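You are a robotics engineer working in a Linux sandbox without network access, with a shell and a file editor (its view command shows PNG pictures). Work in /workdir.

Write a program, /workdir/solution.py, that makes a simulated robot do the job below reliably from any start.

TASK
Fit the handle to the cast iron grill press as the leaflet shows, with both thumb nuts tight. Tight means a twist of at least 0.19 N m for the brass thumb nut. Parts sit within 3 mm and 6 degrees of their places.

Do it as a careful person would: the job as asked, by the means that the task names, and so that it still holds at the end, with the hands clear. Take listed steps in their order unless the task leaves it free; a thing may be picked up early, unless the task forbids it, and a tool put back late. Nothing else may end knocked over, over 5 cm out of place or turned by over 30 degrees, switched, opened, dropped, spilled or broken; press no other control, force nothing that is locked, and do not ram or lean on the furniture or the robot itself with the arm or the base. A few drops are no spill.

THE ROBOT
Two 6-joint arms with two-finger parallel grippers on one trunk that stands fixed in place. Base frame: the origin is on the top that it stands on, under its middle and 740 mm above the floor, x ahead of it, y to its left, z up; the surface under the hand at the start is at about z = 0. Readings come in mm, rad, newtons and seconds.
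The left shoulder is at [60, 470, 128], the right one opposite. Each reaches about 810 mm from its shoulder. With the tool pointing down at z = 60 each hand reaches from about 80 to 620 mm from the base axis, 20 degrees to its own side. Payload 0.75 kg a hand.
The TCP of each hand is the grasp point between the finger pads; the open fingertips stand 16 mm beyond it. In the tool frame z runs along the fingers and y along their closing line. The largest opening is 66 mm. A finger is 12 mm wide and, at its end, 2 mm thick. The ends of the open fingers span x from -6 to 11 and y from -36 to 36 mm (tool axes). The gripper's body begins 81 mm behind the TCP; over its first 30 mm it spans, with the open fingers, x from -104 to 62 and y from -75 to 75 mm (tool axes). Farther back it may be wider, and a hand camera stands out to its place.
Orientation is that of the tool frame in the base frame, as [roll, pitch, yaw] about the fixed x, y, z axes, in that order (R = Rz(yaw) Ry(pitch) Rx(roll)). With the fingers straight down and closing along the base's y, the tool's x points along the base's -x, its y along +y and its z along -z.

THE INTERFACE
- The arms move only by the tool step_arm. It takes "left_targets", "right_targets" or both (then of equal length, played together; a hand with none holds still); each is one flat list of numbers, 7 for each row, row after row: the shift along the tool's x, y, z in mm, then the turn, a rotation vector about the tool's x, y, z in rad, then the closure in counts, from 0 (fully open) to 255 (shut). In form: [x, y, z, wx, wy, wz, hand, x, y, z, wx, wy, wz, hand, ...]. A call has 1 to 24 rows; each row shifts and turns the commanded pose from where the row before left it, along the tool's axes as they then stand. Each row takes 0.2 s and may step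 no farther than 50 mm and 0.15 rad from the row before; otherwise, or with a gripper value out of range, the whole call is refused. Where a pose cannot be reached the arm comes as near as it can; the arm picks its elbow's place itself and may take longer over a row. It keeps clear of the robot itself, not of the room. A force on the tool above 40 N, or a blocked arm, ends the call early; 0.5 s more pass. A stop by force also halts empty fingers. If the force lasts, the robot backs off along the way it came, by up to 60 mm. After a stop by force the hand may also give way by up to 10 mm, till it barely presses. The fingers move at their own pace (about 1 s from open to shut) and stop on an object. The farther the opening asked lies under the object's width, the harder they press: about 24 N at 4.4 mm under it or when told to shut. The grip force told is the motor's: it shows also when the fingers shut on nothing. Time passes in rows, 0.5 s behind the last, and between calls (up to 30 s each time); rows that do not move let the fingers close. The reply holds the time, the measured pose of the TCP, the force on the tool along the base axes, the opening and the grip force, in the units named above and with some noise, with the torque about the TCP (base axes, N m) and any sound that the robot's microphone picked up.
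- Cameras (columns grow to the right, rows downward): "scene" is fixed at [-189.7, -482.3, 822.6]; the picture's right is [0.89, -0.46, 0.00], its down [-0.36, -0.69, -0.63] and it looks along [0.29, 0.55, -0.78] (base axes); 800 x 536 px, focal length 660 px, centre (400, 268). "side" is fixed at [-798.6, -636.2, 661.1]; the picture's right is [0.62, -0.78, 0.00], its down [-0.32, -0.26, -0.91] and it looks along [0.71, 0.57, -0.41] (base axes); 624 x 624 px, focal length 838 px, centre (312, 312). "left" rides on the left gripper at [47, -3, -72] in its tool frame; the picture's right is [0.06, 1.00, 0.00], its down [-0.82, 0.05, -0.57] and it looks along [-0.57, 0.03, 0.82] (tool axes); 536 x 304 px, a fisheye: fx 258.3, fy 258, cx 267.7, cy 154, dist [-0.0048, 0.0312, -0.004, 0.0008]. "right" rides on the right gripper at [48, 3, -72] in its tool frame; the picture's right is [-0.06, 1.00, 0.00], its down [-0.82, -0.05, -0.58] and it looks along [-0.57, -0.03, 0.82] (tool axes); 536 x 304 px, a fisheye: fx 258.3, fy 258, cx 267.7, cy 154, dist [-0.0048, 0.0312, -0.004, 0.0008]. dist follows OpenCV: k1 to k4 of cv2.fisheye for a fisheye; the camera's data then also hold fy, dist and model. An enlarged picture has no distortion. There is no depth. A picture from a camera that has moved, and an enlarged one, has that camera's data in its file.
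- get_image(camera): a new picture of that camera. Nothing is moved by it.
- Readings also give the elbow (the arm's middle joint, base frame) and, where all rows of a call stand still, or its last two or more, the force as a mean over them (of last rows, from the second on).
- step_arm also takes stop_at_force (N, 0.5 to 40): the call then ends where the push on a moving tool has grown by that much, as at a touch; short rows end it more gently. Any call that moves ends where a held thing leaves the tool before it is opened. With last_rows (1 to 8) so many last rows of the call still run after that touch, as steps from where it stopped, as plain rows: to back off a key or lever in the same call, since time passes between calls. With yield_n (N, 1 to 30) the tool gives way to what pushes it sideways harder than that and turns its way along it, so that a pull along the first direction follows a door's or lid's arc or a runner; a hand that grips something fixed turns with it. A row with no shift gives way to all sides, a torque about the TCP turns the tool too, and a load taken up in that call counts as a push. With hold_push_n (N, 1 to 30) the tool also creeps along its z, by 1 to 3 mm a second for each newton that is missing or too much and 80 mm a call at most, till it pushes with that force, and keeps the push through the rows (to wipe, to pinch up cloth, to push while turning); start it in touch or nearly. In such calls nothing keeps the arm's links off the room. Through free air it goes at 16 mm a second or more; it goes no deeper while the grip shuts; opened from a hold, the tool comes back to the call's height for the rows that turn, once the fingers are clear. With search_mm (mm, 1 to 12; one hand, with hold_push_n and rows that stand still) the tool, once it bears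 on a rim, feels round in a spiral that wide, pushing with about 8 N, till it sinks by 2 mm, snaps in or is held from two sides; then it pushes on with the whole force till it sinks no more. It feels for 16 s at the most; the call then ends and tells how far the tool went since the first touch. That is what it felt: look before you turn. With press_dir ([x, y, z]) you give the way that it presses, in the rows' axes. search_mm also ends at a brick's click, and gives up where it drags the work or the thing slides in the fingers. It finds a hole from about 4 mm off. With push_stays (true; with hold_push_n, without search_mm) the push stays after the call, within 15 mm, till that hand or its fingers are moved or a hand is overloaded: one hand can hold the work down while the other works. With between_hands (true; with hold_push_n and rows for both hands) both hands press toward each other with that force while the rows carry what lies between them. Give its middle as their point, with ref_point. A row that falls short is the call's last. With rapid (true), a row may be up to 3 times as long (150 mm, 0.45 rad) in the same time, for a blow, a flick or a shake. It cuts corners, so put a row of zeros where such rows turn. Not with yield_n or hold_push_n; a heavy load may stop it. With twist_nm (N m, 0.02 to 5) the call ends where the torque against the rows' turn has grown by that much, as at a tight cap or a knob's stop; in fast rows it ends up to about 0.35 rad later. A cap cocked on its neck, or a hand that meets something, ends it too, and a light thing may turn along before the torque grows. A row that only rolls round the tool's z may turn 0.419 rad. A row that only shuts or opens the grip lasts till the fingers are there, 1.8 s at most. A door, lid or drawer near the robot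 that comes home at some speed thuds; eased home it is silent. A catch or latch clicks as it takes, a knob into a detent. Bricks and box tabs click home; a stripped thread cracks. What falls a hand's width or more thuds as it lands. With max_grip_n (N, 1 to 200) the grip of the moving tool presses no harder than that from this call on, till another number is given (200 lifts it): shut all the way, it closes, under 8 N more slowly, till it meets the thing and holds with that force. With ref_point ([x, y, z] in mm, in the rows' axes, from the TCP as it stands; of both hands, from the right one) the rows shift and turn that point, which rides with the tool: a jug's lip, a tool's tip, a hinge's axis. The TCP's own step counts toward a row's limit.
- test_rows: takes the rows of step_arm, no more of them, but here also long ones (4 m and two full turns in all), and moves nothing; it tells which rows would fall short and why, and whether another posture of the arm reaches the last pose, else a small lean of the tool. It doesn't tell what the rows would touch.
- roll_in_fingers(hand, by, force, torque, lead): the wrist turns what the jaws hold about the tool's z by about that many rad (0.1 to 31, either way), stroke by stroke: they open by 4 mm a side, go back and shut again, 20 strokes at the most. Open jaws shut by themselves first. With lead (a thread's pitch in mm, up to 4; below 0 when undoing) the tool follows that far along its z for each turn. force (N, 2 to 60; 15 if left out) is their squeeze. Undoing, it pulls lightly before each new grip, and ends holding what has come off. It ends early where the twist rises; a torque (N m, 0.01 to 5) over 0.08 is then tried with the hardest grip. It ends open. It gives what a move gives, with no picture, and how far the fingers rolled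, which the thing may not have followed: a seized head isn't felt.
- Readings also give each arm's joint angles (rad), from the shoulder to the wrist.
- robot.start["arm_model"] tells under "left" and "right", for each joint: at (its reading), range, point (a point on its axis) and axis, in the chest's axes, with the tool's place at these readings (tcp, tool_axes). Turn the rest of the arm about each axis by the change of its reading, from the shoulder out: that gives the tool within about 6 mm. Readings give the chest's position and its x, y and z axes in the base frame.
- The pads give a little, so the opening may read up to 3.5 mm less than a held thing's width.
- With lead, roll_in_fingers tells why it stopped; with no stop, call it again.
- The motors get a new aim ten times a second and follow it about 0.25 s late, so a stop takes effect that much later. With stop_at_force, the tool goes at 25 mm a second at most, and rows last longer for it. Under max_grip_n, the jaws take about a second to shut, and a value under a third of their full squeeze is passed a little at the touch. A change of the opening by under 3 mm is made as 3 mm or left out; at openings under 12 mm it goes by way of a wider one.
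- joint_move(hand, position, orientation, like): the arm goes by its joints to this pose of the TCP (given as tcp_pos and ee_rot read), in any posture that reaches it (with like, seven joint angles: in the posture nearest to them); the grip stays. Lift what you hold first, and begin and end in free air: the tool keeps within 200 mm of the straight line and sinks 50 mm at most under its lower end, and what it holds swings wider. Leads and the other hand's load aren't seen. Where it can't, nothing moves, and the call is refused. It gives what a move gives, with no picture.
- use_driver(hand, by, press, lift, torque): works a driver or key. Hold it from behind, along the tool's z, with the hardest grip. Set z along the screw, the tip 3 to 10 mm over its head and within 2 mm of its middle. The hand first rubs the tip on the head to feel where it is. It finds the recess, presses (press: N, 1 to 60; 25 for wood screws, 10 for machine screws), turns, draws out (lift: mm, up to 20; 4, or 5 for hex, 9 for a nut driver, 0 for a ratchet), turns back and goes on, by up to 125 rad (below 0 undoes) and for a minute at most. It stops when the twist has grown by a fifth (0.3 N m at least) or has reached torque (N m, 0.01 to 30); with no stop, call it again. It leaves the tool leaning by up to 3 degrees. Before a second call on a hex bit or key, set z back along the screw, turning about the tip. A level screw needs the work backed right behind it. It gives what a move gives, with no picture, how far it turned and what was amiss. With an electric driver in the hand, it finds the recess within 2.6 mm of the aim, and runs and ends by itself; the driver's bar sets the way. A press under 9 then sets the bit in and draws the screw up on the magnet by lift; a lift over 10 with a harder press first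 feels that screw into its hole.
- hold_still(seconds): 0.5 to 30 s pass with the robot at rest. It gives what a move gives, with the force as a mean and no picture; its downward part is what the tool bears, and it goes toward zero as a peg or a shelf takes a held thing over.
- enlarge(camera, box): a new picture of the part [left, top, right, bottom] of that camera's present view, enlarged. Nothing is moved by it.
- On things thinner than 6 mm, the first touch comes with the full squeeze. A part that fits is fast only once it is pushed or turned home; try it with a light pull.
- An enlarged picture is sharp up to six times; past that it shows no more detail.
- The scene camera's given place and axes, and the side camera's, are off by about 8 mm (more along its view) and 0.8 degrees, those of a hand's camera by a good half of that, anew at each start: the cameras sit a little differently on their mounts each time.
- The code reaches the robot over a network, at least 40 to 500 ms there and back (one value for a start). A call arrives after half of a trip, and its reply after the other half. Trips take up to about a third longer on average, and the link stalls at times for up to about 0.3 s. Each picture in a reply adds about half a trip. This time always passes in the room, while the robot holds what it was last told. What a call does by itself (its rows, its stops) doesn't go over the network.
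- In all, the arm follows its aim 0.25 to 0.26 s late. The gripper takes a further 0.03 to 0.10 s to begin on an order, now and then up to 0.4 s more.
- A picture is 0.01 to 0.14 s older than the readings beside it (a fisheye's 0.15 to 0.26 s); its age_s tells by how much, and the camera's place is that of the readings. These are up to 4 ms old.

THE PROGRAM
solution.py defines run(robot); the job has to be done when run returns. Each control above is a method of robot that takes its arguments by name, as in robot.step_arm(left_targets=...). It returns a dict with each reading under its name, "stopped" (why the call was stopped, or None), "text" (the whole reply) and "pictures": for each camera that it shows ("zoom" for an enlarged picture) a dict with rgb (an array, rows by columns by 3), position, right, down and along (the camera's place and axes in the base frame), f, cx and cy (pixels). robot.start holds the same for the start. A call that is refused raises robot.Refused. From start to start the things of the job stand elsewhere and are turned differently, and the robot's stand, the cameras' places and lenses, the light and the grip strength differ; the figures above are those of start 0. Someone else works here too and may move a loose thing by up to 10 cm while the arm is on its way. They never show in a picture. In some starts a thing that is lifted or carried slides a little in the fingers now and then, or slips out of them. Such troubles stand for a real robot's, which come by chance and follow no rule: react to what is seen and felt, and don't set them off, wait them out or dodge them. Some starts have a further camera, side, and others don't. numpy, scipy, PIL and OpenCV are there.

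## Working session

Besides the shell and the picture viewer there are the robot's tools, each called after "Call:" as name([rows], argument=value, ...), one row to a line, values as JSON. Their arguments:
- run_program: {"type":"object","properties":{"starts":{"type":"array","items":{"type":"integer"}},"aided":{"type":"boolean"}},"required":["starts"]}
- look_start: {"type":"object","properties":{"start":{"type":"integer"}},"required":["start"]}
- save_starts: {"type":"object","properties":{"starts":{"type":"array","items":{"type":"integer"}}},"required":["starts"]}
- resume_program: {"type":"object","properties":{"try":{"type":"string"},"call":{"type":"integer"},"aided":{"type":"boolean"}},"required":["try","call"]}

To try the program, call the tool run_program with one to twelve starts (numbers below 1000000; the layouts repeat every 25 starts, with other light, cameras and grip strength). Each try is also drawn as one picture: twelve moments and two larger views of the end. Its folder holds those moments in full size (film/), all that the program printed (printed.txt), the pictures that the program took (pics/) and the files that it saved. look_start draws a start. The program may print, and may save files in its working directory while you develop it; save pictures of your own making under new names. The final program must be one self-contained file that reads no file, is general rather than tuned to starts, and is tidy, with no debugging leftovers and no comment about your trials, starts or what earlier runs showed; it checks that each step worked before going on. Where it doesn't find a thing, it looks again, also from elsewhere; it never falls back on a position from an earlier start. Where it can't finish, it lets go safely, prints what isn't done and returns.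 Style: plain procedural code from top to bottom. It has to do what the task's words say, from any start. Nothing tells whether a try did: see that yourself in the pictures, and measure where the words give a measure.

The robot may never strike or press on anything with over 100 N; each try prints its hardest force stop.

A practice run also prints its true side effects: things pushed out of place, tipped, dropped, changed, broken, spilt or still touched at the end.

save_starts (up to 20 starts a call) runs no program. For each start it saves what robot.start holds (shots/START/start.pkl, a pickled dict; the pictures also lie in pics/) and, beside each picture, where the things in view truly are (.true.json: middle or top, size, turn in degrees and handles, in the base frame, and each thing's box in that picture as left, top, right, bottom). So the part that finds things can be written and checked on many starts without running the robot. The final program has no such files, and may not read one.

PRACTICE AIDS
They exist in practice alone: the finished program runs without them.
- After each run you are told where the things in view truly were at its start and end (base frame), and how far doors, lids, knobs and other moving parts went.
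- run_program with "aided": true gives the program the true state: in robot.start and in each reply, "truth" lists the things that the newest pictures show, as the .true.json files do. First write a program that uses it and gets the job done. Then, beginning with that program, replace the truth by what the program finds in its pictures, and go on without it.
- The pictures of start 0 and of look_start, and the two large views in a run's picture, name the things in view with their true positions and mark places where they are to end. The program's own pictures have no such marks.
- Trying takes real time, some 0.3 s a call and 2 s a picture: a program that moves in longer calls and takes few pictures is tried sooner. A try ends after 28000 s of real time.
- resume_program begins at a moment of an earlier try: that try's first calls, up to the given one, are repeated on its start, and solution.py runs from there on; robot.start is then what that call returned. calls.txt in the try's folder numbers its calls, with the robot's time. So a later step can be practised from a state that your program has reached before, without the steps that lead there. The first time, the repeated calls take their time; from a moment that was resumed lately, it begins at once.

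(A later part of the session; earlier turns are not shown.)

```bash
cd /workdir && wc -l src/*.py && cat src/00_head.py src/10_geometry.py src/20_arm.py
```

```text
   75 src/00_head.py
  101 src/10_geometry.py
  297 src/20_arm.py
  313 src/30_pictures.py
  236 src/40_table.py
  329 src/50_parts.py
  108 src/60_plate.py
  239 src/70_job.py
 1698 total
"""Fit the handle to the cast iron grill press: standoffs, handle, thumb nuts.

Each hand first calibrates itself and its camera by looking at the plate. Parts are found by
their edges, measured again just before they are gripped and once more in the fingers, and
every step is checked by sight or by feel.

Lengths are in mm, angles in rad, places in the base frame. A pose is a 4 x 4 matrix. A part's
own frame has its origin in the middle of its underside and z along its holes.
"""
from collections import namedtuple
from functools import cache
from itertools import product
from types import SimpleNamespace

import cv2
import numpy as np
from scipy import ndimage
from scipy.spatial.transform import Rotation

HANDS = ("left", "right")
SIDE = {"left": 1, "right": -1}
UP = np.array([0.0, 0.0, 1.0])
DEG = np.pi / 180

# Shapes: half length and width, corner radius, height, where the side wall ends below, holes along x,
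# and by how much the holes, or else the whole, stand out in a picture.
Shape = namedtuple("Shape", "name half corner top skirt holes contrast")
PLATE = Shape("plate", (95, 51.9), 13.9, 9, 2, (), 0.8)
STANDOFF = Shape("standoff", (8, 8), 8, 36, 0.5, (0,), 0.3)
HANDLE = Shape("handle", (72, 15), 0.5, 22, 0.5, (-48, 48), 0.3)
NUT = Shape("nut", (11.8, 11.8), 11.8, 15, 5.5, (0,), 0.3)
HUB = Shape("hub", (7.5, 7.5), 7.5, 5.5, 0.5, (0,), 0)  # of a nut
STUD = Shape("stud", (3, 3), 3, 86.4, 16, (), 0)
TRAYS = {"left": Shape("tray", (95, 85), 0, 14, 0, (), 0.45), "right": Shape("tray", (75, 85), 0, 14, 0, (), 0.45)}
PARTS = {"left": (HANDLE, STANDOFF), "right": (NUT,)}
# How a part may come to rest: tilts, each with the turns about the vertical at which it is looked for (degrees).
RESTS = {STANDOFF: {0: [0], 58: range(0, 360, 12), 90: range(0, 180, 12)},
         NUT: {0: [0], 48: range(0, 360, 24), 90: range(0, 360, 15), 180: [0]},
         HANDLE: {0: range(0, 180, 4), 25: range(0, 360, 4)}}
BEVEL, HOLE = 0.6, 3.9
STUD_TOP = 86.4
STANDOFF_SEAT, HANDLE_SEAT, NUT_SEAT = 16.0, 52.0, 74.0
NUT_REST = 80.0  # a nut slides down this far before its thread takes
TIGHT = 0.19  # N m
PLATE_GYRATION = 75.0  # how far from its middle the plate seems to rub on the table
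TRAY_FLOOR, TRAY_WALL = 4.0, 4.0
LEAFLET_SLOPE, LEAFLET_WIDTH = 60 * DEG, 420

# The arms.
JOINTS = [0, 1, 3, 4, 5, 6]
WAIST_LIMIT = 1.335  # the robot refuses to swing an arm farther inward
# Command less reading of each joint after it has moved down, and up: friction and weight.
# It changes as the upper arm reaches out and as the tool leans.
JOINT_LAG = np.array([[-0.30, -1.08, -1.08, -0.12, -0.18, -0.37], [0.30, -0.02, -0.02, 0.12, 0.14, 0.37]]) * DEG
LAG_BY_REACH = np.array([[0, -1.24, 0, 0, 0, 0], [0, -0.64, 0, 0, 0, 0]]) * DEG
LAG_BY_LEAN = np.array([0, -0.37, 0, -0.6, -0.3, 0]) * DEG
JOINT_JITTER = np.array([0.08, 0.12, 0.13, 0.08, 0.12, 0.15]) * DEG
BODY = np.array(list(product(np.linspace(-104, 62, 9), np.linspace(-75, 75, 7), (-81, -111))))  # of a gripper
OPEN = 66.0
MOST_SLANT = 53  # degrees by which the tool may slant near the table
TRAVEL_HEIGHT = 145.0
NUT_PADS, NUT_GAP = np.array([0, 0, 11.5]), 33.0  # where in the tool a nut is turned, and the gap between strokes
STROKE = 5.6

S = SimpleNamespace()  # all that is known about the robot and the table


class Mishap(Exception):
    """Something went wrong that another attempt may set right."""


class Unfinished(Exception):
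    """A step of the job could not be done."""


# ---------------------------------------------------------------- geometry

def turn(vector):
    return cv2.Rodrigues(np.asarray(vector, float))[0]


def turn_vector(matrix):
    return Rotation.from_matrix(matrix).as_rotvec()


def pose(position=(0, 0, 0), rotation=np.eye(3)):
    result = np.eye(4)
    result[:3, :3], result[:3, 3] = rotation, position
    return result


def inverse(T):
    return pose(-T[:3, :3].T @ T[:3, 3], T[:3, :3].T)


def apply(T, points):
    return np.asarray(points, float) @ T[:3, :3].T + T[:3, 3]


def shifted(T, by):
    return pose(T[:3, 3] + by, T[:3, :3])


def unit(vectors):
    return vectors / (np.linalg.norm(vectors, axis=-1, keepdims=True) + 1e-12)


def from_axes(position, axes):
    u, _, vt = np.linalg.svd(np.array(axes, float).T)
    return pose(position, u @ vt)


def flat_pose(x, y, yaw, z=0.0):
    return pose((x, y, z), turn(UP * yaw))


def pointing(yaw, lean=0.0):
    """The tool pointing down; a lean takes the wrist away from the camera's side."""
    return turn(UP * yaw) @ turn([0, lean, 0]) @ np.diag([-1.0, 1.0, -1.0])


def yaw_of(T):
    return np.arctan2(T[1, 0], T[0, 0])


def yaw_and_lean(tool):
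    yaw = np.arctan2(-tool[0, 1], tool[1, 1])
    return yaw, np.arctan2(-tool[:3, 2] @ turn(UP * yaw)[:, 0], -tool[2, 2])


def is_round(shape):
    return shape.corner == shape.half[0]


def outline(half, corner, spacing):
    """Points round a rectangle with rounded corners, at z = 0, and their outward normals."""
    points, normals = [], []
    for k in range(4):
        R = turn(UP * k * np.pi / 2)
        a, b = half[k % 2] - corner, half[1 - k % 2] - corner
        count = int(2 * b / spacing)
        for s in (np.arange(count) + 0.5) / max(count, 1):
            points.append(R @ [a + corner, b * (2 * s - 1), 0])
            normals.append(R[:, 0])
        count = round(corner * np.pi / 2 / spacing)
        for s in (np.arange(count) + 0.5) / max(count, 1):
            normal = turn(UP * s * np.pi / 2)[:, 0]
            points.append(R @ ([a, b, 0] + corner * normal))
            normals.append(R @ normal)
    return np.array(points), np.array(normals)


def shell(shape, T):
    """Points along the upper and lower edges of a shape at a pose."""
    return apply(T, np.vstack([outline(piece.half, piece.corner, 3)[0] + UP * z
                               for piece in [shape] + [HUB] * (shape is NUT) for z in (piece.skirt, piece.top - BEVEL)]))


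def lying(shape, tilt, yaw):
    """The pose of a part that rests over the origin, tilted by so many degrees; the handle about its length."""
    T = flat_pose(0, 0, yaw) @ pose(rotation=turn([tilt * DEG, 0, 0])) @ pose(-UP * shape.top / 2)
    return shifted(T, -UP * (shell(shape, T)[:, 2].min() - BEVEL * abs(T[2, 2])))


def rim(points, normals, z):
    """An outline at a height as edges: pairs of a point and the next one along it."""
    points = points + UP * np.reshape(z, (-1, 1))
    return np.stack([points, points + 0.1 * np.cross(UP, normals)], 1)


def line(start, end, count):
    """A straight line as edges."""
    points = np.linspace(start, end, count)
    return np.stack([points, points + 0.1 * unit(points[-1] - points[0])], 1)


# ---------------------------------------------------------------- the arms' model

# A hand's calibration: joint offsets, shift and turn of its camera on the tool,
# shift of its shoulder, and the sag of four joints under their weight.
OFFSET, MOUNT, SHOULDER, SAG = slice(0, 6), slice(6, 12), slice(12, 15), slice(15, 19)
CALIBRATION_SPREAD = np.r_[np.array([2, 1, 1.5, 4, 4, 3]) * DEG, 6, 4, 7, [0.5 * DEG] * 3,
                           [1.5] * 3, np.array([0.4, 0.5, 0.4, 0.4]) * DEG]
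SLOT = {"left": slice(0, 19), "right": slice(19, 38)}
PLACE = slice(38, 41)  # the plate's x, y and yaw are estimated along with them


def forward(hand, q):
    """The tool's pose at these joint angles, with each joint's axis and a point on it."""
    arm = S.arm[hand]
    R, t, axes, points = np.eye(3), S.chest, [], []
    for axis, point, angle in zip(arm.axes, arm.points, q - arm.rest):
        axes.append(R @ axis)
        points.append(R @ point + t)
        step = turn(axis * angle)
        t, R = t + R @ (point - step @ point), R @ step
    return pose(t, R) @ arm.tool, np.array(axes), np.array(points)


def jacobian(hand, q, point):
    _, axes, points = forward(hand, q)
    return np.vstack([np.cross(axes, point - points).T, axes.T])


def true_pose(hand, q, state=None):
    """Where the tool really is when the joints read q."""
    c = (S.state if state is None else state)[SLOT[hand]]
    T, axes, points = forward(hand, q)
    arms = np.array([(points[4] - points[1]) / 500, (points[4] - points[2]) / 300, T[:3, 2], T[:3, 2]])
    sag = np.r_[0, c[SAG] * (axes[1:5] * np.cross(UP, arms)).sum(1), 0]
    return shifted(forward(hand, q + c[OFFSET] + sag)[0], c[SHOULDER])


def solve_joints(hand, target, q, true=True):
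    """Joint readings that bring the tool to the target, starting from q; and what is left over."""
    weight = np.array([1, 1, 1, 300, 300, 300])
    for _ in range(30):
        T = true_pose(hand, q) if true else forward(hand, q)[0]
        error = weight * np.r_[target[:3, 3] - T[:3, 3], turn_vector(target[:3, :3] @ T[:3, :3].T)]
        if np.abs(error).max() < 0.01:
            break
        J = weight[:, None] * jacobian(hand, q, T[:3, 3])
        step = np.linalg.solve(J.T @ J + 30 * np.eye(6), J.T @ error)
        q = q + step * min(1, 0.4 / np.abs(step).max())
    return q, np.abs(error).max()


def read_pose(hand):
    rotation = Rotation.from_euler("xyz", S.reply[hand + "_ee_rot"]).as_matrix()
    return pose(S.reply[hand + "_tcp_pos"], rotation)


def take_readings(reply):
    S.reply = reply
    for hand in HANDS:
        rough = np.array(reply[hand + "_joint angles"])[JOINTS]
        S.joints[hand] = solve_joints(hand, read_pose(hand), rough, true=False)[0]


def tool_now(hand):
    return true_pose(hand, S.joints[hand])


def joints_for(hand, target):
    """Joint readings for a true pose, in the elbow-up posture."""
    wrist = target[:3, 3] - 200 * target[:3, 2] - S.arm[hand].points[0]
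    bearing = np.arctan2(wrist[1], wrist[0])
    q = np.array([bearing * S.arm[hand].axes[0][2], 0.1, 1.4, 0, 1.6, 0])
    T, axes, _ = forward(hand, q)
    q[5] = np.arctan2(np.cross(T[:3, 1], target[:3, 1]) @ axes[5], T[:3, 1] @ target[:3, 1])
    q, error = solve_joints(hand, target, q)
    q[5] = (q[5] + np.pi) % (2 * np.pi) - np.pi
    return q, error


def waist_margin(hand, target):
    """How many mm the wrist could still swing inward at this pose."""
    c = S.state[SLOT[hand]]
    wrist = target[:3, 3] - 200 * target[:3, 2] - S.arm[hand].points[0] - c[SHOULDER]
    waist = np.arctan2(wrist[1], wrist[0]) * S.arm[hand].axes[0][2] - c[OFFSET][0]
    return (WAIST_LIMIT - JOINT_LAG[1, 0] - waist) * np.hypot(*wrist[:2])


def tipped(hand, tool, pivot, axis, most):
    """The least turn of the tool about a level axis through a pivot that lets the arm get there, up to most degrees."""
    for angle in np.arange(0, most + 0.1, 0.5) * DEG * np.sign(axis[1]):
        R = turn(axis * angle)
        change = pose(pivot - R @ pivot, R)
        if waist_margin(hand, change @ tool) > 2.5:
            break
    return change


def stretch(hand, target):
    """By how many mm the wrist is farther from the shoulder than where the arm moves finely."""
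    return max(0, np.linalg.norm(target[:3, 3] - 200 * target[:3, 2] - S.arm[hand].points[1] - S.chest) - 490)


def reachable(hand, target):
    q, error = joints_for(hand, target)
    low, high = S.arm[hand].limits.T
    T, _, points = forward(hand, q)
    wrist, *body = np.hypot(*(np.vstack([points[4], apply(T, BODY)]) - points[0])[:, :2].T)
    return (error < 0.1 and waist_margin(hand, target) > 0 and wrist > 130 and min(body) > 95
            and min(q[2], q[4]) > 0.4 and np.minimum(q - low, high - q).min() > 0.08)


# ---------------------------------------------------------------- moving

def call(name, **arguments):
    reply = getattr(S.robot, name)(**arguments)
    if "left_tcp_pos" in reply:
        take_readings(reply)
    return reply


def holds(hand, shape):
    return -3 < finger_gap(hand) - 2 * shape.half[1] < 1


def check_grip(hand):
    if hand in S.held and ("left the tool" in S.reply["text"] or not holds(hand, S.held[hand].shape)):
        S.command[hand], S.dropped = read_pose(hand), tool_now(hand)[:3, 3] * [1, 1, 0]
        raise Mishap(f"the {S.held.pop(hand).shape.name} slipped out of the fingers")


def lag_at(hand, q):
    """The middle and half the width of the band of commands within which friction holds each joint at q."""
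    T, axes, points = forward(hand, q)
    reach, lean = axes[1] @ np.cross(UP, points[2] - points[1]) / 300, axes @ np.cross(UP, T[:3, 2])
    low, high = S.lag[hand] + LAG_BY_REACH * reach + LAG_BY_LEAN * lean
    return (high + low) / 2, (high - low) / 2


def pin(hand):
    """In free air, tell the arm where to stand outright, so that its commanded pose is known."""
    q = S.joints[hand] + lag_at(hand, S.joints[hand])[0]
    q[0] = min(q[0], WAIST_LIMIT - 0.005)
    T = forward(hand, q)[0]
    try:
        call("joint_move", hand=hand, position=T[:3, 3].tolist(), like=np.insert(q, 2, 0).tolist(),
             orientation=Rotation.from_matrix(T[:3, :3]).as_euler("xyz").tolist())
        S.command[hand] = T
    except S.robot.Refused:
        return
    check_grip(hand)


def play(hand, rows, end, **options):
    """Play rows that lead to this commanded pose. False if the arm stopped or fell short."""
    S.command[hand] = end
    for first in range(0, len(rows), 7 * 24):
        reply = call("step_arm", **{hand + "_targets": np.round(rows[first:first + 7 * 24], 7).tolist()}, **options)
        check_grip(hand)
        if reply["stopped"] or "out of reach" in reply["text"]:
            S.command[hand] = read_pose(hand)
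            return False
    return True


def wrist_angle(hand):
    return -SIDE[hand] * S.joints[hand][5]


def roll(hand, by, pace=0.41, **options):
    """Turn the wrist alone, clockwise as seen from above, pace rad a row."""
    count = int(abs(by) / pace) + 1
    return play(hand, [0, 0, 0, 0, 0, by / count, S.grip[hand]] * count, S.command[hand] @ flat_pose(0, 0, by), **options)


def send(hand, commands, **options):
    """Play commanded joint angles, a row or more for each."""
    rows, last = [], S.command[hand]
    for q in commands:
        T = forward(hand, np.r_[min(q[0], WAIST_LIMIT), q[1:]])[0]
        way, spin = T[:3, 3] - last[:3, 3], turn_vector(last[:3, :3].T @ T[:3, :3])
        count = int(max(np.linalg.norm(way) / 48, np.linalg.norm(spin) / 0.145)) + 1
        for k in range(count):
            R = last[:3, :3] @ turn(spin * k / count)
            rows += [*(R.T @ way / count), *(spin / count), S.grip[hand]]
        last = T
    return play(hand, rows, last, **options)


def drive(hand, path, learn=False, **options):
    """Take the joints through a path of readings, leading each by its friction, and ease off at the end.

    In free air the lag that is left teaches how much lead the joints need.
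    """
    q, side, commands = S.joints[hand], np.zeros(6), []
    for after in path:
        side = np.clip(side + (after - q) / (0.05 * DEG), -1, 1)
        middle, band = lag_at(hand, after)
        commands.append(after + middle + side * band)
        q = after
    if not send(hand, commands + [commands[-1], q + middle], **options):
        return False
    if learn and commands[-1][0] < WAIST_LIMIT:
        short = np.clip(q - S.joints[hand], -0.5 * DEG, 0.5 * DEG) * ((np.abs(side) == 1) | (band > 0.45 * DEG))
        S.lag[hand] += short * (0.2 + 0.2 * np.array([side < 0, side > 0]))
        S.lag[hand] = np.clip(S.lag[hand], JOINT_LAG - 0.8 * DEG, JOINT_LAG + 0.8 * DEG)
    return True


def move(hand, *targets, pace=30.0, **options):
    """Take the tool along straight lines through true poses, pace mm a row."""
    q = S.joints[hand]
    start, path = true_pose(hand, q), []
    for target in targets:
        first, last = q, joints_for(hand, target)[0]
        count = int(max(np.linalg.norm(target[:3, 3] - start[:3, 3]) / pace,
                        np.abs(last - first).max() / min(0.13, pace / 150))) + 1
        for s in np.arange(1, count + 1) / count:
            blend = first + s * (last - first)
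            between = pose(start[:3, 3] + s * (target[:3, 3] - start[:3, 3]), true_pose(hand, blend)[:3, :3])
            q, error = solve_joints(hand, between, blend)
            q = blend if error > 0.1 else q
            path.append(q)
        start = target
    return drive(hand, path, **options)


def rise(hand, height):
    move(hand, shifted(tool_now(hand), UP * height), pace=10)


def climb(hand):
    if tool_now(hand)[2, 3] < TRAVEL_HEIGHT - 10:
        rise(hand, TRAVEL_HEIGHT - tool_now(hand)[2, 3])


def park(hand):
    climb(hand)
    pin(hand)
    move(hand, pose([240, SIDE[hand] * 420, 250], pointing(0)))
    S.working = None


def travel(hand, target):
    """Up, across and down to the target, once the other hand is out of the way."""
    if S.working not in (hand, None):
        park(S.working)
    S.working = hand
    climb(hand)
    pin(hand)
    over = [shifted(target, UP * (TRAVEL_HEIGHT - target[2, 3]))] if target[2, 3] < TRAVEL_HEIGHT - 5 else []
    return move(hand, *over, target)


def set_fingers(hand, gap):
    S.grip[hand] = int(round(255 * (1 - min(gap, OPEN) / OPEN)))
    call("step_arm", **{hand + "_targets": [0, 0, 0, 0, 0, 0, S.grip[hand]]})


def finger_gap(hand):
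    return S.reply[hand + "_finger_gap"]


def pose_error(hand, target, point):
    """How far a point of the tool is from where the target pose puts it, and the turn that is missing."""
    T = tool_now(hand)
    return np.r_[apply(target, point) - apply(T, point), turn_vector(target[:3, :3] @ T[:3, :3].T)]


def nudge(hand, target, point, tolerance, **options):
    """One small step toward the target, by as few joints as will do: each that moves adds jitter."""
    q = S.joints[hand]
    error = pose_error(hand, target, point) / tolerance
    J = jacobian(hand, q, apply(true_pose(hand, q), point)) / tolerance[:, None]
    best = np.inf, np.zeros(6)
    for used in map(np.array, list(product((False, True), repeat=6))[1:]):
        step = np.zeros(6)
        step[used] = np.linalg.lstsq(J[:, used], error, rcond=None)[0]
        cost = ((error - J @ step) ** 2).sum() + ((J * JOINT_JITTER)[:, used] ** 2).sum()
        if cost < best[0] and (step[0] <= 0 or q[0] + step[0] < WAIST_LIMIT - JOINT_LAG[1, 0]):
            best = cost, step
    count = int(abs(error[2] * tolerance[2]) / 3) + 1
    return drive(hand, [q + best[1] * (k + 1) / count for k in range(count)], **options)


def tolerances(sideways, height, tilt, twist):
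    return np.array([sideways, sideways, height, tilt * DEG, tilt * DEG, twist * DEG])


def settle(hand, target, point, tolerance, tries=10):
    """In free air, nudge till a point of the tool is where the target pose puts it. Tells the worst miss."""
    for attempt in range(tries + 1):
        error = pose_error(hand, target, point) / tolerance
        miss = max(np.hypot(*error[:2]), abs(error[2]), np.hypot(*error[3:5]), abs(error[5]))
        if miss < 1 + 0.1 * attempt or attempt == tries or not nudge(hand, target, point, tolerance, learn=True):
            return miss
```

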